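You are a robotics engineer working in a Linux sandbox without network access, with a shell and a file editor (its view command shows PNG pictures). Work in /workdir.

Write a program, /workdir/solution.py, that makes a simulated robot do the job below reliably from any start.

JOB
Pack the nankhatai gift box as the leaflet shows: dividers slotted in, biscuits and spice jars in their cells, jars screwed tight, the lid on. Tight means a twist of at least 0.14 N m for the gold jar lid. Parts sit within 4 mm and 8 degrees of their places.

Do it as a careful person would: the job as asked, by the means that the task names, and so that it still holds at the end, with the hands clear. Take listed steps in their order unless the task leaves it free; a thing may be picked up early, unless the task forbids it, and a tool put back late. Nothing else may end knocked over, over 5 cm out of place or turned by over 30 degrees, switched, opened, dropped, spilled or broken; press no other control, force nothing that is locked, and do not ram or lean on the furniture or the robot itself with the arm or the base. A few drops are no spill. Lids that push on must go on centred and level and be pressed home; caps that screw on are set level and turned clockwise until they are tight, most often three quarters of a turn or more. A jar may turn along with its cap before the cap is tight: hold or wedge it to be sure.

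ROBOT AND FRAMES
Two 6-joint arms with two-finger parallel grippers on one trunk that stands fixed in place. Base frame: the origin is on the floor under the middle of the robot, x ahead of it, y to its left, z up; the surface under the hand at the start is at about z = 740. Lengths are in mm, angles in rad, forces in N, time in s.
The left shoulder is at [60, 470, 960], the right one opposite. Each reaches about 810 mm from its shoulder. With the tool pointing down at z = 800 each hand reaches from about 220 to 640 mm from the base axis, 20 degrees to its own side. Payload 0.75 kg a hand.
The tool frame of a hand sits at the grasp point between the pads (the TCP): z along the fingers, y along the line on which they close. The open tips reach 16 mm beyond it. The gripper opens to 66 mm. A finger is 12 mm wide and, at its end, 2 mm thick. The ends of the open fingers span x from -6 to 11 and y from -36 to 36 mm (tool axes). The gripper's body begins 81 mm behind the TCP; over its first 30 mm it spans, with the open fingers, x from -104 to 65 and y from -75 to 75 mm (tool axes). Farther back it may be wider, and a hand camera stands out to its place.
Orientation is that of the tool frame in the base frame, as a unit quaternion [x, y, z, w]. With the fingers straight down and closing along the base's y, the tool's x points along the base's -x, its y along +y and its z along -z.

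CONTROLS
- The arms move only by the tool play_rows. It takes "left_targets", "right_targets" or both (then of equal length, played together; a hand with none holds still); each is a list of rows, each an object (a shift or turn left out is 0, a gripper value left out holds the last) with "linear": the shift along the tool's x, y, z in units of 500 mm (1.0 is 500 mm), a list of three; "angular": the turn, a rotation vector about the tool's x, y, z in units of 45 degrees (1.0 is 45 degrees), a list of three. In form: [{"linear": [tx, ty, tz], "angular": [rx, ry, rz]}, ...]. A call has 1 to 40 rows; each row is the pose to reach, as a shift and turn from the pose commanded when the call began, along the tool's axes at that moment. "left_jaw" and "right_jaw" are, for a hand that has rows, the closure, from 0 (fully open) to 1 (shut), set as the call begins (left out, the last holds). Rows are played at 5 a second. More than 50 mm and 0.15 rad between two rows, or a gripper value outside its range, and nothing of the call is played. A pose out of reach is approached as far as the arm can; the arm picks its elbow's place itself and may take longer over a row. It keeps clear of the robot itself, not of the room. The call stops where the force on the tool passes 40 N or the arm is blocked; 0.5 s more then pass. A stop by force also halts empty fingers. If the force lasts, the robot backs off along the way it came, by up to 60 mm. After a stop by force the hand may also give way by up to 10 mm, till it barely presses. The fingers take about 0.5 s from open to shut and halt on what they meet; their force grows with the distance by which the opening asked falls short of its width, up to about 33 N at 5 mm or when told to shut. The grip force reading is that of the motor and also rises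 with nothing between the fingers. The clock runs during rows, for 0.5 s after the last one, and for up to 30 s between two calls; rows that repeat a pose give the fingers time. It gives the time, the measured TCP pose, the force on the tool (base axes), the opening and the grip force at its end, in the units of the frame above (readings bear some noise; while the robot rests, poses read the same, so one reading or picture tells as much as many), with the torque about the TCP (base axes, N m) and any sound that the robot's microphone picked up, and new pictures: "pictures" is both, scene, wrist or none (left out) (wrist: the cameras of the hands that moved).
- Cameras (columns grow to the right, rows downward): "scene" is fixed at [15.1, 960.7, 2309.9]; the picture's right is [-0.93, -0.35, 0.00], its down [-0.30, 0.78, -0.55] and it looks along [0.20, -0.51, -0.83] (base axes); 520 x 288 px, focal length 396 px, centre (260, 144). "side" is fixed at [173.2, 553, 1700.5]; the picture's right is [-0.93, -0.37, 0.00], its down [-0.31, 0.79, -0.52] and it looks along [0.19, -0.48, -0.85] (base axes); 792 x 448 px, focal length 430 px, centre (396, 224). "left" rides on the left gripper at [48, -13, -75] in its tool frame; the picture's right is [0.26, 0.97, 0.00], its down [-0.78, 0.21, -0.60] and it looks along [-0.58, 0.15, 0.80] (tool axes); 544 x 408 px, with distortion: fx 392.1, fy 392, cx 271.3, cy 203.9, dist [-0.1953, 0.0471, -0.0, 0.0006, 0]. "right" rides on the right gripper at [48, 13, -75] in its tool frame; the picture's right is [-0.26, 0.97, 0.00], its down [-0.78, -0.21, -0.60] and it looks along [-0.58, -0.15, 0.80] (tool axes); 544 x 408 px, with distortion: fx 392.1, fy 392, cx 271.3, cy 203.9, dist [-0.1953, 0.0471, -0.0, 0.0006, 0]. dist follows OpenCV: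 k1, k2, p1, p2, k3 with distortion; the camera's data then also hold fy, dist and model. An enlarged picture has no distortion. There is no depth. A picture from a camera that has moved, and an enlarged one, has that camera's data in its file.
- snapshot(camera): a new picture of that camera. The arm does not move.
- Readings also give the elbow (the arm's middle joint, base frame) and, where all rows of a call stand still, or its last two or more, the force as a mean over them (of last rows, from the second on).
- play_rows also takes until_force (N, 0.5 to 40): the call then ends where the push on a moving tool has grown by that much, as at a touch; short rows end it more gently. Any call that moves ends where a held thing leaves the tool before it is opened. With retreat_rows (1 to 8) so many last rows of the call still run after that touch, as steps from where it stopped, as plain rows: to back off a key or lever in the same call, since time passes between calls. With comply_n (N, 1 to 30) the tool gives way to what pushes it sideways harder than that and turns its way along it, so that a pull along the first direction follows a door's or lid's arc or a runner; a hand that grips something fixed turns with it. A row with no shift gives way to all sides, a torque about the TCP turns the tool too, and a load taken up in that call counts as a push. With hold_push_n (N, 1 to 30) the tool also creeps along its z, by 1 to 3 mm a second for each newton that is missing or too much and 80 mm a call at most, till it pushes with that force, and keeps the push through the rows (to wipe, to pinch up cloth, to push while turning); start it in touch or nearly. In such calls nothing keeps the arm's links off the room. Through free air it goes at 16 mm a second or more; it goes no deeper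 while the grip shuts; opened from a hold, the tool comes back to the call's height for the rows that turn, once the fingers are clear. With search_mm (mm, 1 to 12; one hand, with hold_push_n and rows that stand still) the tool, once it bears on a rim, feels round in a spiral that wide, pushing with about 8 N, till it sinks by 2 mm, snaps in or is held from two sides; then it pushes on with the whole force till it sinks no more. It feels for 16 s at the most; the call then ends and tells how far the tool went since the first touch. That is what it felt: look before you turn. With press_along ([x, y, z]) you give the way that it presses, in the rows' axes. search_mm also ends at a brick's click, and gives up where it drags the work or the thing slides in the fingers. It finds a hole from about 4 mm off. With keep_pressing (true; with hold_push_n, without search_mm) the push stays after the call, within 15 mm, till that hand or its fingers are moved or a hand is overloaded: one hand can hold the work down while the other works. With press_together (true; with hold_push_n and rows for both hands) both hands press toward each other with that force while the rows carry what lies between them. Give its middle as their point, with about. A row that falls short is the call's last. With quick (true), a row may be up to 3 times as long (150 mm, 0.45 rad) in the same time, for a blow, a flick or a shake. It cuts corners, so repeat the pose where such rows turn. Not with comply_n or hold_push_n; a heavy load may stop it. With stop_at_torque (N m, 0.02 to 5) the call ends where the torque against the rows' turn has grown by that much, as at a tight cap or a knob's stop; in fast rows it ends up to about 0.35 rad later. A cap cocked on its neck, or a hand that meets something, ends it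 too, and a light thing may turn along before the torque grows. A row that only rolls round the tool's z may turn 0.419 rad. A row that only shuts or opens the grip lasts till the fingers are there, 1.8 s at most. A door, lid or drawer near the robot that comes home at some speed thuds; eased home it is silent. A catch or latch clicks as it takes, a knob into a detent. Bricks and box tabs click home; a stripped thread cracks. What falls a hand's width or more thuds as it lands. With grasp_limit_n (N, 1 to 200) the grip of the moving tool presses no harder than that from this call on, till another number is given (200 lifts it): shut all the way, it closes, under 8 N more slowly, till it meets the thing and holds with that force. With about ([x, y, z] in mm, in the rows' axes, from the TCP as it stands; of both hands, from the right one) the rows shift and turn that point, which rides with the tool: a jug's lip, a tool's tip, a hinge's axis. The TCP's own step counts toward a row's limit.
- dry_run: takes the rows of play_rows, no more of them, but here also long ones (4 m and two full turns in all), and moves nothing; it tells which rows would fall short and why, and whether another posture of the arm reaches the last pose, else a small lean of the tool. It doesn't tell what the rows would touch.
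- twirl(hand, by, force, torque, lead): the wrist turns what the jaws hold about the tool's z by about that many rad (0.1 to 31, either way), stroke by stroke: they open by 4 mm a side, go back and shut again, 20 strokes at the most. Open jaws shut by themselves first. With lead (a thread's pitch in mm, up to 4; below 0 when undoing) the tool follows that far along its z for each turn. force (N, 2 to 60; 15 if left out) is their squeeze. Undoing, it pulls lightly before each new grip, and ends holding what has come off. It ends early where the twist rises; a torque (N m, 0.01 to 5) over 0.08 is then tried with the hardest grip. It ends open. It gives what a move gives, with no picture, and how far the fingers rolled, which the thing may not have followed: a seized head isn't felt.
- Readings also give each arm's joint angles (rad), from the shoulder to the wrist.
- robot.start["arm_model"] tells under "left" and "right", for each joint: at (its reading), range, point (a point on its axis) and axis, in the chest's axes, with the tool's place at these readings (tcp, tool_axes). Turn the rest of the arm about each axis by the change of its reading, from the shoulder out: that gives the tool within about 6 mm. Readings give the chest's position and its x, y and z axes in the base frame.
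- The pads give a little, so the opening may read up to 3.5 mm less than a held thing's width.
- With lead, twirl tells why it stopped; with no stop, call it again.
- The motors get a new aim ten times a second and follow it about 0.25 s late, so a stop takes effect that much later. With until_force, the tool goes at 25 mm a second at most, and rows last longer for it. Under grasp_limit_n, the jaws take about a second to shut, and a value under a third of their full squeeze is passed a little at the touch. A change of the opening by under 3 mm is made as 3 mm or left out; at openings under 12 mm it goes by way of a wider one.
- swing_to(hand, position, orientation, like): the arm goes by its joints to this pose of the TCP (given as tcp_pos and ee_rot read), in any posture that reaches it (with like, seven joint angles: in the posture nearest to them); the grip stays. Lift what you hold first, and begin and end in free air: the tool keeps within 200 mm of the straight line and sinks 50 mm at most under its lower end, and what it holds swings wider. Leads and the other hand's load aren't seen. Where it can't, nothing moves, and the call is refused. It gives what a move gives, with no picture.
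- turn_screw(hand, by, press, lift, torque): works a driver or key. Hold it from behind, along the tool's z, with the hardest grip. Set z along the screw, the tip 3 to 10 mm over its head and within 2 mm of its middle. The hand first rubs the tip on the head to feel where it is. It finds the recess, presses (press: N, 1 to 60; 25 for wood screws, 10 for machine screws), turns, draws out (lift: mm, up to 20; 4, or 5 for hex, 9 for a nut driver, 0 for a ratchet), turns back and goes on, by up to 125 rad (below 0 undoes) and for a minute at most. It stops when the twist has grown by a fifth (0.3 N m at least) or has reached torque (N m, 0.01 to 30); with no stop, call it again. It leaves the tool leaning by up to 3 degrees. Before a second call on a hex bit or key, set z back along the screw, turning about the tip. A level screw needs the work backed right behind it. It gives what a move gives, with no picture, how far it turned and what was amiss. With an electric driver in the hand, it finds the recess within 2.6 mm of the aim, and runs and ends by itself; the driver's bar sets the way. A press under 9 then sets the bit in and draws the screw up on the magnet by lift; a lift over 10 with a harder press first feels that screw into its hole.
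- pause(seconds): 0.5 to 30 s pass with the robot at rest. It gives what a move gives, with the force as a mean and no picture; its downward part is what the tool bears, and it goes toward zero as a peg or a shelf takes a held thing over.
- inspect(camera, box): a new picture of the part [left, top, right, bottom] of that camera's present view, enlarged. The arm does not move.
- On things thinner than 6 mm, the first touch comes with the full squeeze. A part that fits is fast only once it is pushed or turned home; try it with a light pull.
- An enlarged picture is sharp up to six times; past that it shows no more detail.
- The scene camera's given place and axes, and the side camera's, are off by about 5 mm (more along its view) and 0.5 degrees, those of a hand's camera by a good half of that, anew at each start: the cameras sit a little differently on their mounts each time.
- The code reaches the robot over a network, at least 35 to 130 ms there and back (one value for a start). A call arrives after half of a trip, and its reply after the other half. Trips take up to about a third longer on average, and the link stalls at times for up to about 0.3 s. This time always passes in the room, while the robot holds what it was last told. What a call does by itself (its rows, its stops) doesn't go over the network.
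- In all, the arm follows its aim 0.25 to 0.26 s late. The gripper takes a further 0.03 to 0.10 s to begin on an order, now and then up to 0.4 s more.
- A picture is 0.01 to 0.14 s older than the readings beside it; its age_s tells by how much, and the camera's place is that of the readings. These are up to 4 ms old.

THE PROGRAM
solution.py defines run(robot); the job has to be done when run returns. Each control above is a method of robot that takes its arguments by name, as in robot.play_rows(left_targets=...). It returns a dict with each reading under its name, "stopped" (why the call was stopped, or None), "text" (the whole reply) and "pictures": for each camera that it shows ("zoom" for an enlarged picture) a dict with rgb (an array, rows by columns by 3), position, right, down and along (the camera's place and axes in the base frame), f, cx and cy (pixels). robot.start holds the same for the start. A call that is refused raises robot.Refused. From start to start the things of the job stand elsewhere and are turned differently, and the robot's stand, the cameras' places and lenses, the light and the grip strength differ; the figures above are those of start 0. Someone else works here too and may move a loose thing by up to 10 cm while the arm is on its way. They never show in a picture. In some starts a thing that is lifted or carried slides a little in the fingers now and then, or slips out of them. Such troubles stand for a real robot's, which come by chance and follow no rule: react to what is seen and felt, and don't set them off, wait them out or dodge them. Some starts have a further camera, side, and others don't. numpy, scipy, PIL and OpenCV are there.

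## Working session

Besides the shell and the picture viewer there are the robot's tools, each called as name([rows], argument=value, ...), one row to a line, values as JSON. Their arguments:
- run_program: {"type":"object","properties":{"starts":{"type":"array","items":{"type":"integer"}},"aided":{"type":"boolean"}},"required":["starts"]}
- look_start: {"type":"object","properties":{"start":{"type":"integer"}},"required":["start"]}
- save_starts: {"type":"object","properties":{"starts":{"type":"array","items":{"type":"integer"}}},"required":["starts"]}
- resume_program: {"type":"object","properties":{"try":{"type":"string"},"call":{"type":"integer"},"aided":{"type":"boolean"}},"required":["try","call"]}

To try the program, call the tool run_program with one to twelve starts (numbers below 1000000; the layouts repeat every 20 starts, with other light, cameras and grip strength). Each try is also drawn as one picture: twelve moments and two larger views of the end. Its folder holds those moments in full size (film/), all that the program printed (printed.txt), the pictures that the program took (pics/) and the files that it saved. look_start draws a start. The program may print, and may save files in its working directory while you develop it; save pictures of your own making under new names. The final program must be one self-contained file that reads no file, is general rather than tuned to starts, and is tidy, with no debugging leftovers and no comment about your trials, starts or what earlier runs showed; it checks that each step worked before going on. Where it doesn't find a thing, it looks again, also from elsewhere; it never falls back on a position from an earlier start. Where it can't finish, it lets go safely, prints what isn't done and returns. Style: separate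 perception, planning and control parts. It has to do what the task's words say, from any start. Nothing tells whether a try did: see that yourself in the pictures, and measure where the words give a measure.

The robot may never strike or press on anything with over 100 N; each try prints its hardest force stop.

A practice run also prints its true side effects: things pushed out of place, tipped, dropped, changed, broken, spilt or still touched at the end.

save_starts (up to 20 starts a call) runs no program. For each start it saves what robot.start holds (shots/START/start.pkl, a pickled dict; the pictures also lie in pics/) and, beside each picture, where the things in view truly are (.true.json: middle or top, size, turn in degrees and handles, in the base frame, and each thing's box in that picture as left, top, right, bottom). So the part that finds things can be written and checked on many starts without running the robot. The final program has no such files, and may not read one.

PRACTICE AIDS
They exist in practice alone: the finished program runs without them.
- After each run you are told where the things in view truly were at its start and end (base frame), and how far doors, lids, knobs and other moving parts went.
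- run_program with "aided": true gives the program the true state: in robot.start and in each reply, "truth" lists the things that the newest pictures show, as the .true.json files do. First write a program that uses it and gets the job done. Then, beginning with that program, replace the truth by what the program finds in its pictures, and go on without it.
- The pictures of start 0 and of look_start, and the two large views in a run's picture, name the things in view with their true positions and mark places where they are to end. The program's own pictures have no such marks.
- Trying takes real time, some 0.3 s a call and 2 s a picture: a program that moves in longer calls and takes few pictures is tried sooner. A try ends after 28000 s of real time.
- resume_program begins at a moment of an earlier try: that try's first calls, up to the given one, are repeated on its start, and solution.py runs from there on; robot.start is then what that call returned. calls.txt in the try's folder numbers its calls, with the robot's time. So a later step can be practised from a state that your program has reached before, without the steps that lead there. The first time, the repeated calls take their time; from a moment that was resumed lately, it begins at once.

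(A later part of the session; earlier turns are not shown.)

run_program(starts=[441,439,302,408,412,413,414,420], aided=true)

```text
start 441: the program ran to its end; ended at 584 s after 272 calls; force stops 0; side effects: none; picture: runs/065_start441/film.png
truly, at the start (base frame, mm): gift box middle [498.0, -83.0, 753.0], turned -93.0 degrees; long divider middle [490.0, 185.0, 758.0], turned -94.0 degrees; long divider middle [530.0, 182.0, 758.0], turned -94.0 degrees; short divider middle [570.0, 180.0, 758.0], turned -94.0 degrees; short divider middle [610.0, 177.0, 758.0], turned -94.0 degrees; square saffron jar middle [443.0, 233.0, 770.0], turned -1.0 degrees; square pistachio jar middle [371.0, 91.0, 770.0], turned 80.0 degrees; square clove jar middle [333.0, 306.0, 770.0], turned -135.0 degrees; cardamom biscuit case middle [335.0, -536.0, 756.0], turned -153.0 degrees; rose biscuit case middle [300.0, -246.0, 764.0], turned -34.0 degrees; cocoa biscuit case middle [317.0, -437.0, 764.0], turned -90.0 degrees; cocoa biscuit case middle [387.0, -273.0, 764.0], turned -90.0 degrees; rose biscuit case middle [494.0, -531.0, 756.0], turned -166.0 degrees; cardamom biscuit case middle [317.0, -355.0, 764.0], turned -90.0 degrees; gift box lid middle [532.0, -355.0, 786.0], turned -90.0 degrees; gold jar lid middle [558.0, 393.0, 746.0], turned -176.0 degrees
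truly, at the end (base frame, mm): gift box middle [339.0, -49.0, 753.0], turned -101.0 degrees; long divider middle [311.0, -44.0, 756.0], turned -101.0 degrees; long divider middle [367.0, -55.0, 756.0], turned -101.0 degrees; short divider middle [345.0, -19.0, 756.0], turned -11.0 degrees; short divider middle [609.0, 177.0, 758.0], turned -94.0 degrees; square saffron jar middle [442.0, 234.0, 770.0], turned -1.0 degrees; square pistachio jar middle [370.0, 91.0, 770.0], turned 80.0 degrees; square clove jar middle [331.0, 306.0, 770.0], turned -135.0 degrees; cardamom biscuit case middle [335.0, -536.0, 756.0], turned -153.0 degrees; rose biscuit case middle [300.0, -246.0, 764.0], turned -34.0 degrees; cocoa biscuit case middle [317.0, -437.0, 764.0], turned -90.0 degrees; cocoa biscuit case middle [387.0, -273.0, 764.0], turned -90.0 degrees; rose biscuit case middle [494.0, -531.0, 756.0], turned -166.0 degrees; cardamom biscuit case middle [317.0, -355.0, 764.0], turned -90.0 degrees; gift box lid middle [532.0, -355.0, 786.0], turned -90.0 degrees; gold jar lid middle [558.0, 393.0, 746.0], turned -176.0 degrees
The long divider has caught on something.
Trouble: the long divider can't be lined up.
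Giving up: limit.
Not done: short divider in its place; saffron jar in its place; pistachio jar in its place; clove jar in its place; lid on the saffron jar; lid on the pistachio jar; lid on the clove jar; saffron jar screwed tight; pistachio jar screwed tight; clove jar screwed tight; cocoa biscuit in its place; rose biscuit in its place; cardamom biscuit in its place; cardamom biscuit in its place; rose biscuit in its place; cocoa biscuit in its place; box lid in its place.

start 439: the program ran to its end; ended at 617 s after 290 calls; force stops 0; side effects: none; picture: runs/065_start439/film.png
truly, at the start (base frame, mm): gift box middle [477.0, 35.0, 753.0], turned -94.0 degrees; long divider middle [480.0, 300.0, 758.0], turned -90.0 degrees; long divider middle [520.0, 300.0, 758.0], turned -90.0 degrees; short divider middle [560.0, 300.0, 758.0], turned -90.0 degrees; short divider middle [600.0, 300.0, 758.0], turned -90.0 degrees; square saffron jar middle [403.0, 379.0, 770.0], turned 81.0 degrees; square pistachio jar middle [424.0, 197.0, 770.0], turned 44.0 degrees; square clove jar middle [316.0, 438.0, 766.0], turned 176.0 degrees; cardamom biscuit case middle [386.0, -239.0, 764.0], turned -89.0 degrees; rose biscuit case middle [315.0, -158.0, 764.0], turned -89.0 degrees; cocoa biscuit case middle [441.0, -404.0, 756.0], turned 106.0 degrees; cocoa biscuit case middle [385.0, -157.0, 764.0], turned -89.0 degrees; rose biscuit case middle [347.0, -373.0, 762.0], turned 112.0 degrees; cardamom biscuit case middle [313.0, -260.0, 764.0], turned -59.0 degrees; gift box lid middle [531.0, -236.0, 786.0], turned -89.0 degrees; gold jar lid middle [399.0, 454.0, 746.0], turned -109.0 degrees
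truly, at the end (base frame, mm): gift box middle [352.0, 50.0, 753.0], turned -89.0 degrees; long divider middle [324.0, 49.0, 756.0], turned -89.0 degrees; long divider middle [381.0, 51.0, 756.0], turned -89.0 degrees; short divider middle [558.0, 300.0, 758.0], turned -90.0 degrees; short divider middle [598.0, 300.0, 758.0], turned -90.0 degrees; square saffron jar middle [401.0, 379.0, 770.0], turned 81.0 degrees; square pistachio jar middle [422.0, 197.0, 770.0], turned 44.0 degrees; square clove jar middle [316.0, 439.0, 766.0], turned 177.0 degrees; cardamom biscuit case middle [386.0, -239.0, 764.0], turned -89.0 degrees; rose biscuit case middle [315.0, -158.0, 764.0], turned -89.0 degrees; cocoa biscuit case middle [441.0, -404.0, 756.0], turned 106.0 degrees; cocoa biscuit case middle [385.0, -157.0, 764.0], turned -89.0 degrees; rose biscuit case middle [347.0, -373.0, 762.0], turned 112.0 degrees; cardamom biscuit case middle [313.0, -260.0, 764.0], turned -59.0 degrees; gift box lid middle [531.0, -236.0, 786.0], turned -89.0 degrees; gold jar lid middle [399.0, 454.0, 746.0], turned -109.0 degrees
The long divider has caught on something.
Trouble: the long divider can't be lined up.
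The long divider isn't in its place.
The long divider has caught on something.
Giving up: limit.
Not done: short divider in its place; short divider in its place; saffron jar in its place; pistachio jar in its place; clove jar in its place; lid on the saffron jar; lid on the pistachio jar; lid on the clove jar; saffron jar screwed tight; pistachio jar screwed tight; clove jar screwed tight; cocoa biscuit in its place; rose biscuit in its place; cardamom biscuit in its place; cardamom biscuit in its place; rose biscuit in its place; cocoa biscuit in its place; box lid in its place.

start 302: the program ran to its end; ended at 383 s after 194 calls; force stops 0; side effects: none; picture: runs/065_start302/film.png
truly, at the start (base frame, mm): gift box middle [524.0, 40.0, 753.0], turned 177.0 degrees; long divider middle [480.0, 300.0, 758.0], turned -90.0 degrees; long divider middle [520.0, 300.0, 758.0], turned -90.0 degrees; short divider middle [560.0, 300.0, 758.0], turned -90.0 degrees; short divider middle [600.0, 300.0, 758.0], turned -90.0 degrees; square saffron jar middle [310.0, 452.0, 762.0], turned -90.0 degrees; square pistachio jar middle [433.0, 212.0, 770.0], turned 151.0 degrees; square clove jar middle [413.0, 289.0, 770.0], turned 18.0 degrees; cardamom biscuit case middle [388.0, -284.0, 764.0], turned 73.0 degrees; rose biscuit case middle [277.0, -144.0, 762.0], turned 40.0 degrees; cocoa biscuit case middle [342.0, -363.0, 764.0], turned 77.0 degrees; cocoa biscuit case middle [387.0, -173.0, 764.0], turned -90.0 degrees; rose biscuit case middle [445.0, -425.0, 756.0], turned 7.0 degrees; cardamom biscuit case middle [295.0, -272.0, 764.0], turned -123.0 degrees; gift box lid middle [532.0, -255.0, 786.0], turned -90.0 degrees;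 gold jar lid middle [485.0, 453.0, 746.0], turned -129.0 degrees
truly, at the end (base frame, mm): gift box middle [390.0, 73.0, 753.0], turned 180.0 degrees; long divider middle [390.0, 102.0, 756.0], turned 0.0 degrees; long divider middle [390.0, 44.0, 756.0], turned 0.0 degrees; short divider middle [359.0, 73.0, 756.0], turned -90.0 degrees; short divider middle [421.0, 74.0, 756.0], turned -90.0 degrees; square saffron jar middle [310.0, 452.0, 762.0], turned -90.0 degrees; square pistachio jar middle [431.0, 213.0, 770.0], turned 151.0 degrees; square clove jar middle [410.0, 289.0, 770.0], turned 18.0 degrees; cardamom biscuit case middle [388.0, -284.0, 764.0], turned 73.0 degrees; rose biscuit case middle [277.0, -144.0, 762.0], turned 40.0 degrees; cocoa biscuit case middle [342.0, -363.0, 764.0], turned 77.0 degrees; cocoa biscuit case middle [387.0, -173.0, 764.0], turned -90.0 degrees; rose biscuit case middle [445.0, -425.0, 756.0], turned 7.0 degrees; cardamom biscuit case middle [295.0, -272.0, 764.0], turned -123.0 degrees; gift box lid middle [532.0, -255.0, 786.0], turned -90.0 degrees; gold jar lid middle [485.0, 453.0, 746.0], turned -129.0 degrees
Giving up: limit.
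Not done: saffron jar in its place; pistachio jar in its place; clove jar in its place; lid on the saffron jar; lid on the pistachio jar; lid on the clove jar; saffron jar screwed tight; pistachio jar screwed tight; clove jar screwed tight; cocoa biscuit in its place; rose biscuit in its place; cardamom biscuit in its place; cardamom biscuit in its place; rose biscuit in its place; cocoa biscuit in its place; box lid in its place.

start 408: the program ran to its end; ended at 675 s after 335 calls; force stops 0; side effects: none; picture: runs/065_start408/film.png
truly, at the start (base frame, mm): gift box middle [433.0, 73.0, 753.0], turned -159.0 degrees; long divider middle [480.0, 350.0, 758.0], turned -90.0 degrees; long divider middle [520.0, 350.0, 758.0], turned -90.0 degrees; short divider middle [560.0, 350.0, 758.0], turned -90.0 degrees; short divider middle [600.0, 350.0, 758.0], turned -90.0 degrees; square saffron jar middle [396.0, 354.0, 770.0], turned 147.0 degrees; square pistachio jar middle [410.0, 270.0, 770.0], turned -90.0 degrees; square clove jar middle [316.0, 346.0, 770.0], turned 108.0 degrees; cardamom biscuit case middle [387.0, -205.0, 764.0], turned -90.0 degrees; rose biscuit case middle [317.0, -123.0, 764.0], turned -90.0 degrees; cocoa biscuit case middle [294.0, -298.0, 764.0], turned -25.0 degrees; cocoa biscuit case middle [387.0, -123.0, 764.0], turned -90.0 degrees; rose biscuit case middle [445.0, -374.0, 756.0], turned 40.0 degrees; cardamom biscuit case middle [317.0, -205.0, 764.0], turned -90.0 degrees; gift box lid middle [532.0, -205.0, 786.0], turned -90.0 degrees; gold jar lid middle [386.0, 499.0, 746.0], turned -70.0 degrees
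truly, at the end (base frame, mm): gift box middle [427.0, 66.0, 753.0], turned -162.0 degrees; long divider middle [418.0, 93.0, 756.0], turned 18.0 degrees; long divider middle [436.0, 38.0, 756.0], turned 18.0 degrees; short divider middle [397.0, 56.0, 756.0], turned -72.0 degrees; short divider middle [603.0, 350.0, 758.0], turned -90.0 degrees; square saffron jar middle [398.0, 354.0, 770.0], turned 147.0 degrees; square pistachio jar middle [412.0, 270.0, 770.0], turned -90.0 degrees; square clove jar middle [318.0, 346.0, 770.0], turned 107.0 degrees; cardamom biscuit case middle [387.0, -205.0, 764.0], turned -90.0 degrees; rose biscuit case middle [317.0, -123.0, 764.0], turned -90.0 degrees; cocoa biscuit case middle [294.0, -298.0, 764.0], turned -25.0 degrees; cocoa biscuit case middle [387.0, -123.0, 764.0], turned -90.0 degrees; rose biscuit case middle [445.0, -374.0, 756.0], turned 40.0 degrees; cardamom biscuit case middle [317.0, -205.0, 764.0], turned -90.0 degrees; gift box lid middle [532.0, -205.0, 786.0], turned -90.0 degrees; gold jar lid middle [386.0, 499.0, 746.0], turned -70.0 degrees
The long divider has caught on something.
Trouble: the long divider can't be lined up.
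The long divider has caught on something.
The long divider has caught on something.
The short divider has caught on something.
Giving up: limit.
Not done: short divider in its place; saffron jar in its place; pistachio jar in its place; clove jar in its place; lid on the saffron jar; lid on the pistachio jar; lid on the clove jar; saffron jar screwed tight; pistachio jar screwed tight; clove jar screwed tight; cocoa biscuit in its place; rose biscuit in its place; cardamom biscuit in its place; cardamom biscuit in its place; rose biscuit in its place; cocoa biscuit in its place; box lid in its place.

start 412: the program ran to its end; ended at 667 s after 308 calls; force stops 0; side effects: none; picture: runs/065_start412/film.png
truly, at the start (base frame, mm): gift box middle [466.0, 42.0, 753.0], turned -86.0 degrees; long divider middle [480.0, 300.0, 758.0], turned -90.0 degrees; long divider middle [520.0, 300.0, 758.0], turned -90.0 degrees; short divider middle [560.0, 300.0, 758.0], turned -90.0 degrees; short divider middle [600.0, 300.0, 758.0], turned -90.0 degrees; square saffron jar middle [367.0, 318.0, 770.0], turned -8.0 degrees; square pistachio jar middle [418.0, 238.0, 770.0], turned -96.0 degrees; square clove jar middle [435.0, 398.0, 770.0], turned -96.0 degrees; cardamom biscuit case middle [387.0, -255.0, 764.0], turned -90.0 degrees; rose biscuit case middle [317.0, -173.0, 764.0], turned -90.0 degrees; cocoa biscuit case middle [385.0, -349.0, 764.0], turned -120.0 degrees; cocoa biscuit case middle [431.0, -136.0, 764.0], turned -128.0 degrees; rose biscuit case middle [317.0, -439.0, 756.0], turned -71.0 degrees; cardamom biscuit case middle [317.0, -255.0, 764.0], turned -90.0 degrees; gift box lid middle [554.0, -335.0, 785.0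], turned -76.0 degrees; gold jar lid middle [311.0, 450.0, 746.0], turned 91.0 degrees
truly, at the end (base frame, mm): gift box middle [462.0, 55.0, 753.0], turned -81.0 degrees; long divider middle [434.0, 51.0, 756.0], turned -81.0 degrees; long divider middle [491.0, 60.0, 756.0], turned 99.0 degrees; short divider middle [458.0, 86.0, 756.0], turned 9.0 degrees; short divider middle [603.0, 299.0, 758.0], turned -90.0 degrees; square saffron jar middle [369.0, 318.0, 770.0], turned -8.0 degrees; square pistachio jar middle [420.0, 238.0, 770.0], turned -97.0 degrees; square clove jar middle [438.0, 398.0, 770.0], turned -96.0 degrees; cardamom biscuit case middle [387.0, -255.0, 764.0], turned -90.0 degrees; rose biscuit case middle [317.0, -173.0, 764.0], turned -90.0 degrees; cocoa biscuit case middle [385.0, -349.0, 764.0], turned -120.0 degrees; cocoa biscuit case middle [431.0, -136.0, 764.0], turned -128.0 degrees; rose biscuit case middle [317.0, -439.0, 756.0], turned -71.0 degrees; cardamom biscuit case middle [317.0, -255.0, 764.0], turned -90.0 degrees; gift box lid middle [554.0, -335.0, 785.0], turned -76.0 degrees; gold jar lid middle [311.0, 450.0, 746.0], turned 91.0 degrees
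The long divider has caught on something.
Trouble: the long divider can't be lined up.
The long divider has caught on something.
The long divider has caught on something.
Giving up: limit.
Not done: short divider in its place; saffron jar in its place; pistachio jar in its place; clove jar in its place; lid on the saffron jar; lid on the pistachio jar; lid on the clove jar; saffron jar screwed tight; pistachio jar screwed tight; clove jar screwed tight; cocoa biscuit in its place; rose biscuit in its place; cardamom biscuit in its place; cardamom biscuit in its place; rose biscuit in its place; cocoa biscuit in its place; box lid in its place.

start 413: the program ran to its end; ended at 375 s after 180 calls; force stops 0; side effects: none; picture: runs/065_start413/film.png
truly, at the start (base frame, mm): gift box middle [465.0, 86.0, 753.0], turned -90.0 degrees; long divider middle [480.0, 350.0, 758.0], turned -90.0 degrees; long divider middle [520.0, 350.0, 758.0], turned -90.0 degrees; short divider middle [560.0, 350.0, 758.0], turned -90.0 degrees; short divider middle [600.0, 350.0, 758.0], turned -90.0 degrees; square saffron jar middle [428.0, 346.0, 770.0], turned -72.0 degrees; square pistachio jar middle [292.0, 331.0, 770.0], turned 178.0 degrees; square clove jar middle [410.0, 430.0, 770.0], turned -90.0 degrees; cardamom biscuit case middle [385.0, -183.0, 764.0], turned -94.0 degrees; rose biscuit case middle [321.0, -97.0, 764.0], turned -94.0 degrees; cocoa biscuit case middle [301.0, -278.0, 764.0], turned 15.0 degrees; cocoa biscuit case middle [391.0, -101.0, 764.0], turned -94.0 degrees; rose biscuit case middle [382.0, -373.0, 756.0], turned 16.0 degrees; cardamom biscuit case middle [294.0, -181.0, 764.0], turned 1.0 degrees; gift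 box lid middle [530.0, -193.0, 786.0], turned -94.0 degrees; gold jar lid middle [299.0, 407.0, 754.0], turned -78.0 degrees
truly, at the end (base frame, mm): 
The short divider isn't in its place.
Giving up: limit.
Not done: short divider in its place; saffron jar in its place; pistachio jar in its place; clove jar in its place; lid on the saffron jar; lid on the pistachio jar; lid on the clove jar; saffron jar screwed tight; pistachio jar screwed tight; clove jar screwed tight; cocoa biscuit in its place; rose biscuit in its place; cardamom biscuit in its place; cardamom biscuit in its place; rose biscuit in its place; cocoa biscuit in its place; box lid in its place.

start 414: the program ran to its end; ended at 642 s after 325 calls; force stops 0; side effects: none; picture: runs/065_start414/film.png
truly, at the start (base frame, mm): gift box middle [454.0, -60.0, 753.0], turned -178.0 degrees; long divider middle [476.0, 240.0, 758.0], turned -91.0 degrees; long divider middle [516.0, 239.0, 758.0], turned -91.0 degrees; short divider middle [556.0, 238.0, 758.0], turned -91.0 degrees; short divider middle [596.0, 237.0, 758.0], turned -91.0 degrees; square saffron jar middle [296.0, 401.0, 762.0], turned 34.0 degrees; square pistachio jar middle [421.0, 144.0, 770.0], turned 137.0 degrees; square clove jar middle [457.0, 402.0, 762.0], turned 85.0 degrees; cardamom biscuit case middle [467.0, -456.0, 756.0], turned -6.0 degrees; rose biscuit case middle [306.0, -230.0, 764.0], turned -40.0 degrees; cocoa biscuit case middle [385.0, -419.0, 764.0], turned -100.0 degrees; cocoa biscuit case middle [393.0, -247.0, 764.0], turned -97.0 degrees; rose biscuit case middle [310.0, -482.0, 756.0], turned -148.0 degrees; cardamom biscuit case middle [317.0, -305.0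, 764.0], turned -90.0 degrees; gift box lid middle [532.0, -305.0, 786.0], turned -90.0 degrees; gold jar lid middle [382.0, 343.0, 754.0], turned 20.0 degrees
truly, at the end (base frame, mm): gift box middle [331.0, 5.0, 753.0], turned 173.0 degrees; long divider middle [335.0, 33.0, 756.0], turned -7.0 degrees; long divider middle [328.0, -23.0, 756.0], turned -7.0 degrees; short divider middle [300.0, 9.0, 756.0], turned -97.0 degrees; short divider middle [363.0, 2.0, 756.0], turned -97.0 degrees; square saffron jar middle [296.0, 401.0, 762.0], turned 34.0 degrees; square pistachio jar middle [419.0, 145.0, 770.0], turned 137.0 degrees; square clove jar middle [457.0, 402.0, 762.0], turned 85.0 degrees; cardamom biscuit case middle [467.0, -456.0, 756.0], turned -6.0 degrees; rose biscuit case middle [306.0, -230.0, 764.0], turned -40.0 degrees; cocoa biscuit case middle [385.0, -419.0, 764.0], turned -100.0 degrees; cocoa biscuit case middle [393.0, -247.0, 764.0], turned -97.0 degrees; rose biscuit case middle [310.0, -482.0, 756.0], turned -148.0 degrees; cardamom biscuit case middle [317.0, -305.0, 764.0], turned -90.0 degrees; gift box lid middle [532.0, -305.0, 786.0], turned -90.0 degrees; gold jar lid middle [379.0, 343.0, 754.0], turned 20.0 degrees
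The long divider has caught on something.
The long divider has caught on something.
The short divider has caught on something.
The short divider has caught on something.
Giving up: limit.
Not done: saffron jar in its place; pistachio jar in its place; clove jar in its place; lid on the saffron jar; lid on the pistachio jar; lid on the clove jar; saffron jar screwed tight; pistachio jar screwed tight; clove jar screwed tight; cocoa biscuit in its place; rose biscuit in its place; cardamom biscuit in its place; cardamom biscuit in its place; rose biscuit in its place; cocoa biscuit in its place; box lid in its place.

start 420: the program ran to its end; ended at 777 s after 335 calls; force stops 0; side effects: none; picture: runs/065_start420/film.png
truly, at the start (base frame, mm): gift box middle [434.0, 25.0, 753.0], turned -77.0 degrees; long divider middle [480.0, 300.0, 758.0], turned -90.0 degrees; long divider middle [520.0, 300.0, 758.0], turned -90.0 degrees; short divider middle [560.0, 300.0, 758.0], turned -90.0 degrees; short divider middle [600.0, 300.0, 758.0], turned -90.0 degrees; square saffron jar middle [415.0, 373.0, 770.0], turned -23.0 degrees; square pistachio jar middle [429.0, 249.0, 770.0], turned -77.0 degrees; square clove jar middle [517.0, 474.0, 762.0], turned 68.0 degrees; cardamom biscuit case middle [315.0, -338.0, 764.0], turned 177.0 degrees; rose biscuit case middle [288.0, -155.0, 764.0], turned -90.0 degrees; cocoa biscuit case middle [376.0, -438.0, 756.0], turned -170.0 degrees; cocoa biscuit case middle [360.0, -158.0, 764.0], turned 47.0 degrees; rose biscuit case middle [387.0, -337.0, 764.0], turned -90.0 degrees; cardamom biscuit case middle [317.0, -255.0, 764.0], turned -90.0 degrees; gift box lid middle [532.0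, -255.0, 786.0], turned -90.0 degrees; gold jar lid middle [328.0, 417.0, 754.0], turned -39.0 degrees
truly, at the end (base frame, mm): gift box middle [438.0, 21.0, 753.0], turned -75.0 degrees; long divider middle [465.0, 299.0, 754.0], turned -90.0 degrees; long divider middle [521.0, 296.0, 763.0], turned -91.0 degrees; short divider middle [559.0, 300.0, 758.0], turned -90.0 degrees; short divider middle [599.0, 300.0, 758.0], turned -90.0 degrees; square saffron jar middle [414.0, 373.0, 770.0], turned -23.0 degrees; square pistachio jar middle [428.0, 249.0, 770.0], turned -77.0 degrees; square clove jar middle [517.0, 474.0, 762.0], turned 68.0 degrees; cardamom biscuit case middle [315.0, -338.0, 764.0], turned 177.0 degrees; rose biscuit case middle [288.0, -155.0, 764.0], turned -90.0 degrees; cocoa biscuit case middle [376.0, -438.0, 756.0], turned -170.0 degrees; cocoa biscuit case middle [360.0, -158.0, 764.0], turned 47.0 degrees; rose biscuit case middle [387.0, -337.0, 764.0], turned -90.0 degrees; cardamom biscuit case middle [317.0, -255.0, 764.0], turned -90.0 degrees; gift box lid middle [532.0, -255.0, 786.0], turned -90.0 degrees; gold jar lid middle [327.0, 417.0, 754.0], turned -39.0 degrees
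The long divider has caught on something.
Trouble: the long divider can't be lined up.
The long divider has caught on something.
Trouble: the long divider can't be lined up.
The long divider has caught on something.
Trouble: the long divider can't be lined up.
Trouble: the long divider is no longer where it was.
Giving up: limit.
Not done: long divider in its place; long divider in its place; short divider in its place; short divider in its place; saffron jar in its place; pistachio jar in its place; clove jar in its place; lid on the saffron jar; lid on the pistachio jar; lid on the clove jar; saffron jar screwed tight; pistachio jar screwed tight; clove jar screwed tight; cocoa biscuit in its place; rose biscuit in its place; cardamom biscuit in its place; cardamom biscuit in its place; rose biscuit in its place; cocoa biscuit in its place; box lid in its place.
```

```bash
cd /workdir && ls && wc -l src/*.py && cat src/i_job.py
```

```text
__pycache__
b.sh
build.sh
cases.pkl
crop.py
crops.py
e.py
e1.py
e10.py
e11.py
e12.py
e13.py
e14.py
e15.py
e2.py
e3.py
e4.py
e5.py
err.pkl
ev.py
f1.py
f2.py
final_057.py
final_061.py
fit1.pkl
fit2.pkl
inj.py
inject.py
kin.py
kin_test.py
lean.pkl
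lg.sh
lib0.py
lib1.py
lib2.py
lib3.py
lib4.py
lidpics.pkl
mont.py
pics
pv.py
run.txt
runs
shots
show.py
show_truth.py
show_truth2.py
solution.py
src
src_031
src_037
src_038
src_040
src_047
src_055
src_057
src_061
start0
sub.py
t1.py
t10.py
t11.py
t12.py
t13.py
t14.py
t15.py
t2.py
t20.py
t21.py
t22.py
t23.py
t24.py
t25.py
t26.py
t27.py
t28.py
t29.py
t3.py
t30.py
t31.py
t32.py
t33.py
t34.py
t35.py
t36.py
t37.py
t38.py
t4.py
t40.py
t41.py
t42.py
t43.py
t44.py
t45.py
t46.py
t47.py
t48.py
t49.py
t5.py
t50.py
t51.py
t52.py
t53.py
t54.py
t55.py
t56.py
t57.py
t58.py
t59.py
t6.py
t60.py
t61.py
t62.py
t63.py
t64.py
t65.py
t66.py
t67.py
t68.py
t69.py
t7.py
t70.py
t71.py
t72.py
t73.py
t74.py
t75.py
t76.py
t77.py
t78.py
t79.py
t8.py
t80.py
t81.py
t82.py
t83.py
t84.py
t85.py
t86.py
t87.py
t88.py
t89.py
t9.py
t90.py
t91.py
t92.py
t93.py
t94.py
t95.py
t96.py
t97.py
t98.py
t_keep.py
t_lid.py
t_lid2.py
t_plan.py
tcol.py
truth_all.pkl
unused.py
v
views.py
vis0.py
x1.sh
x2.sh
x3.sh
xa.py
xb.py
   168 src/a_geom.py
   218 src/b_vision.py
   412 src/c_parts.py
   231 src/d_find.py
   124 src/dev.py
    75 src/e_calib.py
   298 src/f_scene.py
   438 src/g_plan.py
   162 src/h_arm.py
   567 src/i_job.py
  2693 total


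# =============================================================================
# Control: looking about
# =============================================================================

class Scout:
    """Moves the hands, one at a time, and keeps the scene up to date with their cameras."""
    ROUGHLY = [20, 20, 15, 0.1, 0.1, 0.1]
    CALIBRATION_VIEWS = [(420, 10, 0, 0), (320, 10, 0, 0), (230, 25, 0, 0), (400, 40, 0, 0), (250, 15, 25, 40),
                         (250, 20, 0, 90), (250, 15, -25, -40), (250, 20, 0, -90), (350, 30, -20, -30),
                         (350, 30, 20, 30)]
    SURVEY_AIMS = [(330, 60), (470, 60), (610, 60), (610, 270), (470, 270), (330, 270),
                   (330, 480), (470, 480), (610, 480)]

    def __init__(self, robot):
        self.scene = Scene()
        self.arms = left, right = Arm(robot, "left"), Arm(robot, "right")
        left.other, right.other = right, left
        self.models = [arm.model for arm in self.arms]

    def travel(self, arm, target, opening=None):
        points, thing = hand_points(opening or arm.gap), arm.load and arm.load.thing
        if thing:
            points = np.vstack([points] + [block.faces(10) for block in thing.shape.blocks(inverse(arm.load.hold))])
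        arm.follow(route(arm.model, arm.tool, target, points, self.scene.obstacles(thing)), opening=opening)

    def park(self, arm):
        if norm(difference(arm.tool, arm.rest)[:3]) > 80:
            self.travel(arm, arm.rest)

    def go(self, arm, target, opening=None):
        if not self.scene.hand:
            self.park(arm.other)
        self.travel(arm, target, opening)

    def look(self, arm, target, *wishes, **more):
        tool = viewpoint(arm.model, self.scene.obstacles(), np.array(target, float), *wishes, **more)
        if tool is None:
            raise Trouble(f"the {arm.side} hand has no place to look from")
        self.go(arm, tool, None if arm.load else Arm.OPEN)
        return arm.picture()

    def look_over(self, arm, middle, aside=0):
        """A picture of the whole box or lid."""
        return self.look(arm, middle - 45 * rot_z(heading(arm.model, middle))[:, 0], 320, -12, aside)

    def nearest_arm(self, point):
        return min(self.arms, key=lambda arm: norm(point - arm.kinematics.shoulder) + 1000 * bool(arm.load))

    def calibrate(self):
        """Each hand looks at the box from many sides; all begins anew if the box moves meanwhile."""
        for attempt, aim in enumerate(((500, 0), (420, 120), (420, -80), (500, 0), (350, 0)), 1):
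            rough = search_box(self.look(self.arms[0], aim + (TABLE,), 450, 10), self.ROUGHLY, UPRIGHT_READING)
            if rough and self.calibrate_on(Calibration(self.models, rough.pose, 70 * attempt)):
                return
        raise Trouble("the box is not to be found")

    def calibrate_on(self, calibration):
        for arm in self.arms:
            floors, misses = [], 0
            for view in self.CALIBRATION_VIEWS:
                floor = self.sight_box(arm, calibration, view)
                floors += [] if floor is None else [floor]
                misses += floor is None
                if misses == 3:
                    return False
            arm.cast = cast_of(np.vstack(floors)).astype(np.float32)
        self.scene.box = calibration.box
        return any(self.sight_box(self.arms[0], calibration, view) is not None for view in self.CALIBRATION_VIEWS[1:3])

    def sight_box(self, arm, calibration, view):
        """Adds a view to the calibration and gives the colours of the box's floor in it; None if it is of no use."""
        picture = self.look(arm, calibration.box[:3, 3], *view)
        fit = fit_box(picture, self.ROUGHLY, calibration.box)
        if fit and calibration.add(arm.model, arm.joints, picture, fit):
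            return floor_colours(picture, fit.pose)
        return None

    def survey(self, out=-10):
        """Pictures of the whole table."""
        return [self.look(arm, (x, y * np.sign(arm.rest[1, 3]), TABLE + 10), 390, out, facing=0)
                for arm in self.arms for x, y in self.SURVEY_AIMS]

    def explore(self):
        self.calibrate()
        pictures = self.survey()
        self.find_box(self.arms[1])
        self.scene.edges, self.scene.fixtures = find_surroundings(pictures, self.scene.box)
        self.scene.take_stock(pictures)
        if not self.knows_all():
            self.scene.take_stock(self.survey(out=12))

    def knows_all(self):
        return not any(self.scene.missing(kind) for kind in KINDS)

    def follow_traces(self):
        """Looks for what has gone missing around the places where it last was."""
        while self.scene.traces:
            trace = self.scene.traces.pop()
            if not self.knows_all():
                pictures = [self.look(self.nearest_arm(trace), trace, 340, out, aside)
                            for out, aside in ((-10, 0), (10, 20), (10, -20))]
                self.scene.take_stock(pictures, area_around(trace, 170))

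    def find_box(self, arm):
        """A picture of the box, which is searched for if it isn't where it was."""
        for aside in (0, 20, -20):
            picture = self.look_over(arm, self.scene.box[:3, 3] + BOX_RIM * EZ, aside)
            if self.scene.refit_box(picture, leeway=40):
                return picture
            wide = self.look(arm, self.scene.box[:3, 3], 450, 0, aside)
            fit = search_box(wide, [20, 20, 2, 0.01, 0.01, 0.1], self.scene.box)
            if fit:
                self.scene.move_box(fit.pose)
        raise Trouble("the box is not to be found")

    def look_closely(self, arm, thing, aside=0):
        if thing.shape.is_strip:
            facing = heading(arm.model, thing.middle)
            facing += wrapped(yaw_of(thing.pose) + np.pi / 2 - facing, np.pi)
            return self.look(arm, thing.middle, 260, 8, aside, facing=facing)
        if thing.shape is LID:
            return self.look_over(arm, thing.middle, aside)
        return self.look(arm, thing.middle, 190, 8 if thing.shape is CAP else -12, aside)

    def locate(self, arm, thing):
        """Finds a loose thing again from close by, and gives the picture that shows it."""
        for aside in (0, 22):
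            picture = self.look_closely(arm, thing, aside)
            if self.scene.refind(thing, [picture]):
                return picture
        self.scene.lose(thing)
        raise Trouble(f"the {thing.kind.name} is no longer where it was")

    def measure(self, arm, thing, aside=0):
        """A close picture of a packed thing, by which it and the box are brought up to date."""
        picture = self.look_closely(arm, thing, aside)
        self.scene.refit_box(picture)
        return picture, self.scene.refit(thing, picture, thing.play)

    def check_box(self, arm, new=None, closely=False):
        """Looks into the box. What isn't in its place on a closer look counts as loose again."""
        scene, overview = self.scene, self.find_box(arm)
        for thing in scene.packed():
            if thing.shape in DIVIDERS and thing is not new or scene.is_covered(thing):
                continue
            for aside in (0, 18) if closely or thing is new and thing.shape is BISCUIT else (None, 0, 18):
                if aside is None:
                    picture, fit = overview, scene.refit(thing, overview, thing.play)
                else:
                    picture, fit = self.measure(arm, thing, aside)
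                if thing.shape in DIVIDERS:
                    is_there = thing.shape.is_clear(fit)
                else:
                    is_there = fit.good(0.35, 15) and (thing is not new or scene.shows(picture, thing))
                if is_there and scene.is_in_place(thing):
                    break
            else:
                print(f"The {thing.kind.name} isn't in its place.")
                thing.packed = None


# =============================================================================
# Control: the job
# =============================================================================

class Packer(Scout):
    """Works through the leaflet's steps; after any trouble it looks again and takes up the work anew."""
    PATIENCE = 25
    TIGHT = 0.14        # N m
    FULL_THREAD = 5.5   # rad; a cap that feels tight sooner is tried once more

    def work(self):
        self.explore()
        setbacks = 0
        while self.scene.to_do() and setbacks < self.PATIENCE:
            count = len(self.scene.to_do())
            try:
                self.do(easiest_step(self.models, self.scene))
            except Trouble as trouble:
                print(f"Trouble: {trouble}.")
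                self.recover()
            setbacks += len(self.scene.to_do()) >= count

    def do(self, step):
        scene = self.scene
        if step.kind is None:
            self.bring_box(step)
            return scene.allows(step) and self.tighten(step)
        for out in (-10, 12):
            if not scene.loose(step.kind):
                scene.take_stock(self.survey(out))
        thing = choose_thing(self.models, scene, step)
        if thing is None:
            raise Trouble(f"no {step.kind.name} is to be found")
        options = [take_option(model, scene, thing) for model in self.models]
        if not (scene.is_inside(thing) or any(len(option.costs) for option in options)):
            scene.lose(thing)
            raise Trouble(f"what looks like the {thing.kind.name} is out of reach")
        if not thing.shape.is_fallen:
            self.bring_box(step, options)
        if thing.shape is LID and not scene.is_inside(thing):
            self.check_box(self.nearest_arm(scene.box[:3, 3]), closely=True)
        if not scene.allows(step):
            return None
        arm = min(self.arms, key=lambda arm: plan_grasp(arm.model, scene, thing, step)[0])
        if step.jar:
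            self.measure(arm, scene.packed_for(step.jar))
        self.grasp(arm, thing, step)
        if scene.is_in_cell(thing, step):
            self.nudge(arm, step)
        else:
            self.lift(arm)
            if thing.shape.is_fallen:
                arm = self.hand_over(arm, step)
            self.put(arm, step)
        return self.check_lid(arm, thing) if thing.shape is LID else self.check_part(arm, thing, step)

    def bring_box(self, step, options=None):
        """Slides the box to where the step can be done well."""
        for _ in range(3):
            free = [arm.model for arm in self.arms if not arm.load]
            slide = plan_slide(self.models, free, self.scene, step, options)
            if slide is None:
                return
            self.slide_box(self.arms[self.models.index(slide.model)], slide)

    def slide_box(self, arm, slide):
        scene = self.scene
        for _ in range(2):
            self.find_box(arm)
            if norm(difference(scene.box, slide.path[0])[:3]) > 6:
                return
            self.go(arm, shifted(scene.box @ slide.hold, 28 * EZ), WALL_GRIP.opening)
            if scene.refit_box(arm.picture(), weakest=-1):
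                break
        try:
            arm.move(scene.box @ slide.hold)
            arm.shut(WALL_GRIP)
        except Trouble:
            scene.failed_holds.append(slide.hold)
            raise
        hold = inverse(scene.box) @ arm.tool
        tools = [arm.tool] + list(slide.path[1:] @ hold)
        try:
            arm.follow([q for a, b in zip(tools, tools[1:]) for q in line(arm.model, a, b, 8)], touch=True)
        finally:
            scene.move_box(arm.tool @ inverse(hold))
        arm.relax()
        arm.open(WALL_GRIP.release)
        arm.rise(45)
        self.check_box(arm)

    def grasp(self, arm, thing, step):
        """Takes the thing after a look from right over it. At a mat's edge only two views tell whether it leans."""
        scene, pictures = self.scene, [self.locate(arm, thing)]
        for attempt in (1, 2, 3):
            grip, before = grip_for(scene, thing), thing.pose
            cost, grasp = plan_grasp(arm.model, scene, thing, step)
            if not np.isfinite(cost):
                raise Trouble(f"the {thing.kind.name} is out of reach")
            self.go(arm, thing.pose @ shifted(grasp, (thing.shape.top - grip.tips + 14) * EZ), grip.opening)
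            pictures.append(arm.picture())
            if scene.is_inside(thing):
                scene.refit_box(pictures[-1])
            may_lean = (len(scene.shapes_of(thing.kind)) > 1
                        or thing.shape.turns > 2 and len(scene.supports(thing.shape, thing.middle)) > 1)
            doubt = 0.15 if may_lean and scene.refind(thing, pictures) else 0.4
            lean = 0.015 + doubt * tilt_of(thing.pose)
            if not thing.shape.is_clear(scene.refit(thing, pictures[-1], [2.5, 2.5, 1.5, lean, lean, 0.04])):
                pictures = [self.locate(arm, thing)]
            elif is_slight(difference(thing.pose, before), 4, 5 * DEG * attempt):
                break
        else:
            raise Trouble(f"the {thing.kind.name} isn't seen clearly")
        arm.move(thing.pose @ shifted(grasp, (thing.shape.top - grip.tips + 3) * EZ))
        arm.move(thing.pose @ grasp, step=6)
        arm.shut(grip)
        arm.load = Load(thing, grip, pinched(inverse(thing.pose) @ arm.tool, grasp), thing.pose)

    @staticmethod
    def lift(arm):
        load = arm.load
        for height in (24, 14, 14):
            arm.rise(height)
            if (load.thing.pose - load.origin)[2, 3] > 14:
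                return
        raise Trouble(f"the {load.thing.kind.name} is stuck")

    def hand_over(self, giver, step):
        """The hand holds out a fallen part upright. The other one, which is given back, takes it from above."""
        scene, taker, load = self.scene, giver.other, giver.load
        thing, grip = load.thing, GRIPS[step.kind.shape]
        plan = plan_handover(giver.model, taker.model, scene, load)
        if plan is None:
            raise Trouble(f"the {thing.kind.name} can't be handed over")
        tool, grasp = plan
        self.go(giver, tool)
        offered = Thing(thing.kind, thing.pose @ thing.shape.standing)
        scene.hand = hand_blocks(giver.tool, giver.gap)
        try:
            self.approach(taker, offered, grasp)
            taker.shut(grip)
        except Trouble:
            taker.open(grip.opening)
            if norm(taker.tool[:3, 3] - offered.middle) < 80:
                taker.move(taker.tool @ pose(-50 * EZ))
            raise
        finally:
            scene.hand = []
        thing.shape = offered.shape
        taker.load = Load(thing, grip, pinched(inverse(offered.pose) @ taker.tool, grasp), scene.box @ step.place)
        giver.open(load.grip.release)
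        giver.move(shifted(giver.tool, -60 * unit(giver.tool[:3, 2] * [1, 1, 0])))
        self.bring_box(step, [held_option(taker.model, taker.load.hold)])
        taker.load.origin = scene.box @ step.place
        return taker

    def approach(self, arm, offered, grasp):
        """Brings the fingers round a part that the other hand holds out, by what the camera shows of it."""
        def see(pictures, spread, reaches):
            guesses = [shifted(offered.pose, spread[0] * way) for way in np.vstack([0 * EX, np.eye(3), -np.eye(3)])]
            fit = best_fit(pictures, offered.shape.outline, guesses, spread, reaches, self.scene.hand)
            if not offered.shape.is_clear(fit):
                raise Trouble(f"the {offered.kind.name} isn't seen in the other hand")
            offered.pose = fit.pose

        grip = GRIPS[offered.shape]
        views = [self.look_closely(arm, offered, aside) for aside in (-15, 15)]
        see(views, [6, 6, 6, 0.15, 0.15, 0.15], (16, 10, 6, 3, 2))
        self.go(arm, offered.pose @ shifted(grasp, (offered.shape.top - grip.tips + 20) * EZ), grip.opening)
        see(views + [arm.picture()], [2, 2, 2, 0.04, 0.04, 0.04], (8, 4, 2))
        arm.reach(offered.pose @ grasp)

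    def nudge(self, arm, step):
        """Slides the held thing to the middle of its cell."""
        thing = arm.load.thing
        place = thing.shape.nearest(self.scene.box @ step.place, thing.pose)
        now = flat_pose(*thing.middle[:2], place[2, 3], yaw_of(thing.pose))
        arm.reach(shifted(place, EZ) @ inverse(now) @ arm.tool)
        self.let_go(arm)
        thing.pose, thing.packed = place, step

    def put(self, arm, step):
        thing, grip = arm.load.thing, arm.load.grip
        for attempt, aim in enumerate(grip.aims):
            place = self.line_up(arm, step) @ pose((*aim, 0))
            if self.lower(arm, place) < grip.slack + grip.doubt + 0.3 * attempt:
                break
            print(f"The {thing.kind.name} has caught on something.")
            arm.relax()
            arm.rise(24)
            if step.jar:
                self.measure(arm.other, self.scene.packed_for(step.jar))
            elif thing.shape in DIVIDERS:
                self.level(arm, step)
        else:
            raise Trouble(f"the {thing.kind.name} won't go in")
        self.let_go(arm)
        thing.pose, thing.packed = flat_pose(*thing.pose[:2, 3], place[2, 3], yaw_of(thing.pose)), step

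    def line_up(self, arm, step):
        """Brings the held thing over its place, sees both in one picture and gives that place."""
        scene, load = self.scene, arm.load
        grip, is_lid = load.grip, load.thing.shape is LID
        trust = {"weakest": 0.48} if is_lid else {}
        for _ in range(6):
            cost, place = plan_place(arm.model, scene, load.thing, step, load.hold)
            if not np.isfinite(cost):
                raise Trouble(f"the place of the {load.thing.kind.name} is out of reach")
            target = shifted(scene.box @ place, grip.hover * EZ) @ load.hold
            self.go(arm, target)
            if not arm.holds(grip):
                raise Trouble(f"the {load.thing.kind.name} has slipped out")
            picture = arm.picture()
            load.hold = refit_hold(picture, arm.tool, load.thing.shape, load.hold)
            if is_lid:
                picture.tones *= WINDOW_HAZE
            if not scene.refit_box(picture, **trust):
                self.find_box(arm.other)
                trust = {"leeway": 8, "weakest": -1}
                self.bring_box(step, [held_option(arm.model, load.hold)])
            elif is_slight(difference(shifted(scene.box @ place, grip.hover * EZ) @ load.hold, target), 4, 3 * DEG):
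                return scene.box @ place
        raise Trouble(f"the {load.thing.kind.name} can't be lined up")

    @staticmethod
    def lower(arm, place):
        """Lowers the held thing, seats it and gives the height over its place at which it has come to rest."""
        thing, grip, hold = arm.load.thing, arm.load.grip, arm.load.hold

        def height():
            return (thing.pose - place)[2, 3]

        def tool_at(level):
            return shifted(place, level * EZ) @ hold

        arm.reach(tool_at(grip.entry + 4))
        for level in sorted({max(grip.entry - 10, grip.drop), grip.drop}, reverse=True):
            arm.move(tool_at(level), step=4, touch=True)
            if height() > level + 6.5:
                if grip.circles:
                    break
                arm.wiggle(tool_at(height() - 7))
                arm.move(tool_at(level), step=4, touch=True)
            if height() > level + 6.5:
                return np.inf
        if grip.press:
            with suppress(Blocked):
                arm.press(tool_at(0), grip.press)
                if height() > grip.slack:
                    arm.wiggle(tool_at(height() - 3))
                arm.press(tool_at(0), grip.press)
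                for radius in grip.circles:
                    if height() > grip.slack:
                        arm.wiggle(tool_at(height() - 4), (radius, -radius))
                        arm.press(tool_at(0), grip.press)
                        arm.press(tool_at(0), grip.press)
        elif norm((thing.pose - place)[:2, 3]) > 1.2:
            arm.reach(tool_at(grip.drop))
        return height()

    def level(self, arm, step):
        """A divider that has caught by one end has swung in the fingers. Pressed on a wall, it is level again."""
        load = arm.load
        arm.rise(16)
        place = self.line_up(arm, plan_rest(arm.model, self.scene, step, load))
        arm.reach(shifted(place, 18 * EZ) @ load.hold)
        arm.move(place @ load.hold, step=4, touch=True)
        with suppress(Blocked):
            for _ in range(2):
                arm.press(place @ load.hold, load.grip.press)
        at = load.thing.pose
        standing = flat_pose(*at[:2, 3], min(at[2, 3], place[2, 3]), yaw_of(at))
        load.hold = pinched(inverse(standing) @ arm.tool, load.hold)
        arm.relax()
        arm.rise(24)

    @staticmethod
    def let_go(arm):
        shape, grip = arm.load.thing.shape, arm.load.grip
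        arm.relax()
        arm.open(grip.release)
        arm.rise(shape.top - grip.tips + 12)

    def check_part(self, arm, thing, step):
        self.check_box(arm, thing)
        if step.jar and thing.packed:
            jar = self.scene.packed_for(step.jar)
            jar.shape, jar.pose = CLOSED_JAR, shifted(jar.pose, (thing.pose - jar.pose)[:3, 3] * [1, 1, 0])
            self.scene.things.remove(thing)

    def check_lid(self, arm, lid):
        """A lid whose foot is down at the box's floor is home, even if the press has pushed both aside a little."""
        scene = self.scene
        self.locate(arm, lid)
        if np.all(scene.misfit(lid, STEPS[-1]) < (25, 3, 15)) and tilt_of(lid.pose) < 1.5 * DEG:
            seen = lid.pose
            scene.move_box(facing_like(seen, scene.box))
            lid.pose, lid.packed = seen, STEPS[-1]
        else:
            print("The box lid isn't home.")
            lid.packed = None

    def tighten(self, step):
        """Screws a cap down, stroke by stroke; the jar's corners wedge in its cell and hold it."""
        scene, grip = self.scene, TWIST_GRIP
        jar = scene.packed_for(step.jar)
        arm = min(self.arms, key=lambda arm: twist_costs(arm.model, scene.box, step))
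        self.go(arm, upright(arm.model, apply(jar.pose, (grip.tips + 25) * EZ), -ROLL_LIMIT), grip.opening)
        picture = arm.picture()
        is_seen = scene.refit_box(picture)
        cap = Thing(JAR_CAP, jar.pose @ pose(CAP_SET_ON * EZ))
        if not (is_seen and CAP.is_clear(scene.refit(cap, picture, [2.5, 2.5, 1.5, 0.01, 0.01, 0.01], jar))):
            raise Trouble(f"the lid of the {jar.kind.name} isn't where it was")
        axis = apply(scene.box @ step.jar.place, grip.tips * EZ)
        middle, turned, was_stiff = cap.pose[:2, 3], 0.0, False
        for _ in range(5):
            arm.reach(upright(arm.model, np.r_[middle, axis[2]], -ROLL_LIMIT))
            arm.shut(grip)
            is_stiff = self.stroke(arm, axis)
            arm.relax()
            middle, turned = apply(arm.tool, PAD)[:2], turned + arm.joints[5] + ROLL_LIMIT
            if is_stiff and (was_stiff or turned > self.FULL_THREAD):
                jar.shape = TIGHT_JAR
                square = upright(arm.model, apply(arm.tool, FINGER_END), arm.joints[5] - WEDGE_TURN)
                arm.move(square, touch=True)
                arm.reach(shifted(square, (axis - apply(square, FINGER_END)) * [1, 1, 0] + EZ))
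                arm.relax()
                break
            was_stiff = is_stiff
            arm.open(grip.release)
            arm.rise(9)
            arm.follow([np.r_[arm.joints[:5], -ROLL_LIMIT]])
        jar.pose = flat_pose(*apply(arm.tool, PAD)[:2], jar.pose[2, 3], yaw_of(scene.box))
        arm.open(grip.release)
        arm.rise(25)
        self.check_box(arm)

    def stroke(self, arm, axis):
        """Rolls the wrist clockwise round the axis; True once the twist is over its mark beyond the readings' doubt.

        The hand presses harder while the twist lasts, so that the box doesn't turn. The stroke ends
        early where the fingers slip off the cap's middle or slide down it.
        """
        twists, gap = np.zeros(2), arm.gap
        while arm.joints[5] < ROLL_LIMIT - 0.2 and (twists > 0.1).sum() < 12:
            roll = 0.3 if twists[-1] < 0.05 and twists[-2] < 0.09 else 0.06
            force = TWIST_GRIP.press + 0.3 * (twists > 0.1).sum()
            arm.press(upright(arm.model, axis, arm.joints[5] + roll), force, roll)
            twists = np.r_[twists, arm.twist()]
            if (twists[-2:].min() > self.TIGHT + 0.06
                    or any(twists[-count:].mean() > self.TIGHT + 0.075 / count ** 0.5 for count in range(3, 9))):
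                return True
            if apply(arm.tool, FINGER_END)[2] < axis[2] - 5 or arm.gap < gap - 1.3:
                break
        return False

    def free_hands(self):
        """Puts back what is held, lets go and rises."""
        for arm in self.arms:
            load = arm.load
            arm.relax()
            if load and arm.holds(load.grip):
                if norm((load.thing.pose - load.origin)[:2, 3]) > 10:
                    self.go(arm, shifted(load.origin, 30 * EZ) @ load.hold)
                    arm.reach(shifted(load.origin, 12 * EZ) @ load.hold)
                arm.move(load.origin @ load.hold, step=5, touch=True)
                if (load.thing.pose - load.origin)[2, 3] > 4:
                    arm.wiggle(load.origin @ load.hold)
                self.let_go(arm)
                continue
            if load:
                fallen = load.thing.pose
                load.thing.pose = flat_pose(*fallen[:2, 3], load.origin[2, 3], yaw_of(fallen))
                self.scene.upset.add(load.thing.kind)
            arm.open(min(arm.gap + 10, Arm.OPEN))
            if arm.tool[2, 3] < TABLE + 110:
                arm.rise(50)

    def recover(self):
        try:
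            self.free_hands()
            arm = self.nearest_arm(self.scene.box[:3, 3])
            lids = list(filter(self.scene.is_inside, self.scene.loose(BOX_LID)))
            self.check_lid(arm, *lids) if lids else self.check_box(arm)
            self.follow_traces()
        except Trouble as trouble:
            print(f"More trouble: {trouble}.")


def run(robot):
    packer = Packer(robot)
    try:
        packer.work()
    except Exception as trouble:
        print(f"Giving up: {trouble}.")
    try:
        if any(arm.load for arm in packer.arms):
            packer.free_hands()
        for arm in packer.arms:
            packer.park(arm)
    except Trouble as trouble:
        print(f"The hands aren't clear: {trouble}.")
    left = [step.name for step in packer.scene.to_do()]
    print("Not done: " + "; ".join(left) + "." if left else "The box is packed and closed.")
```

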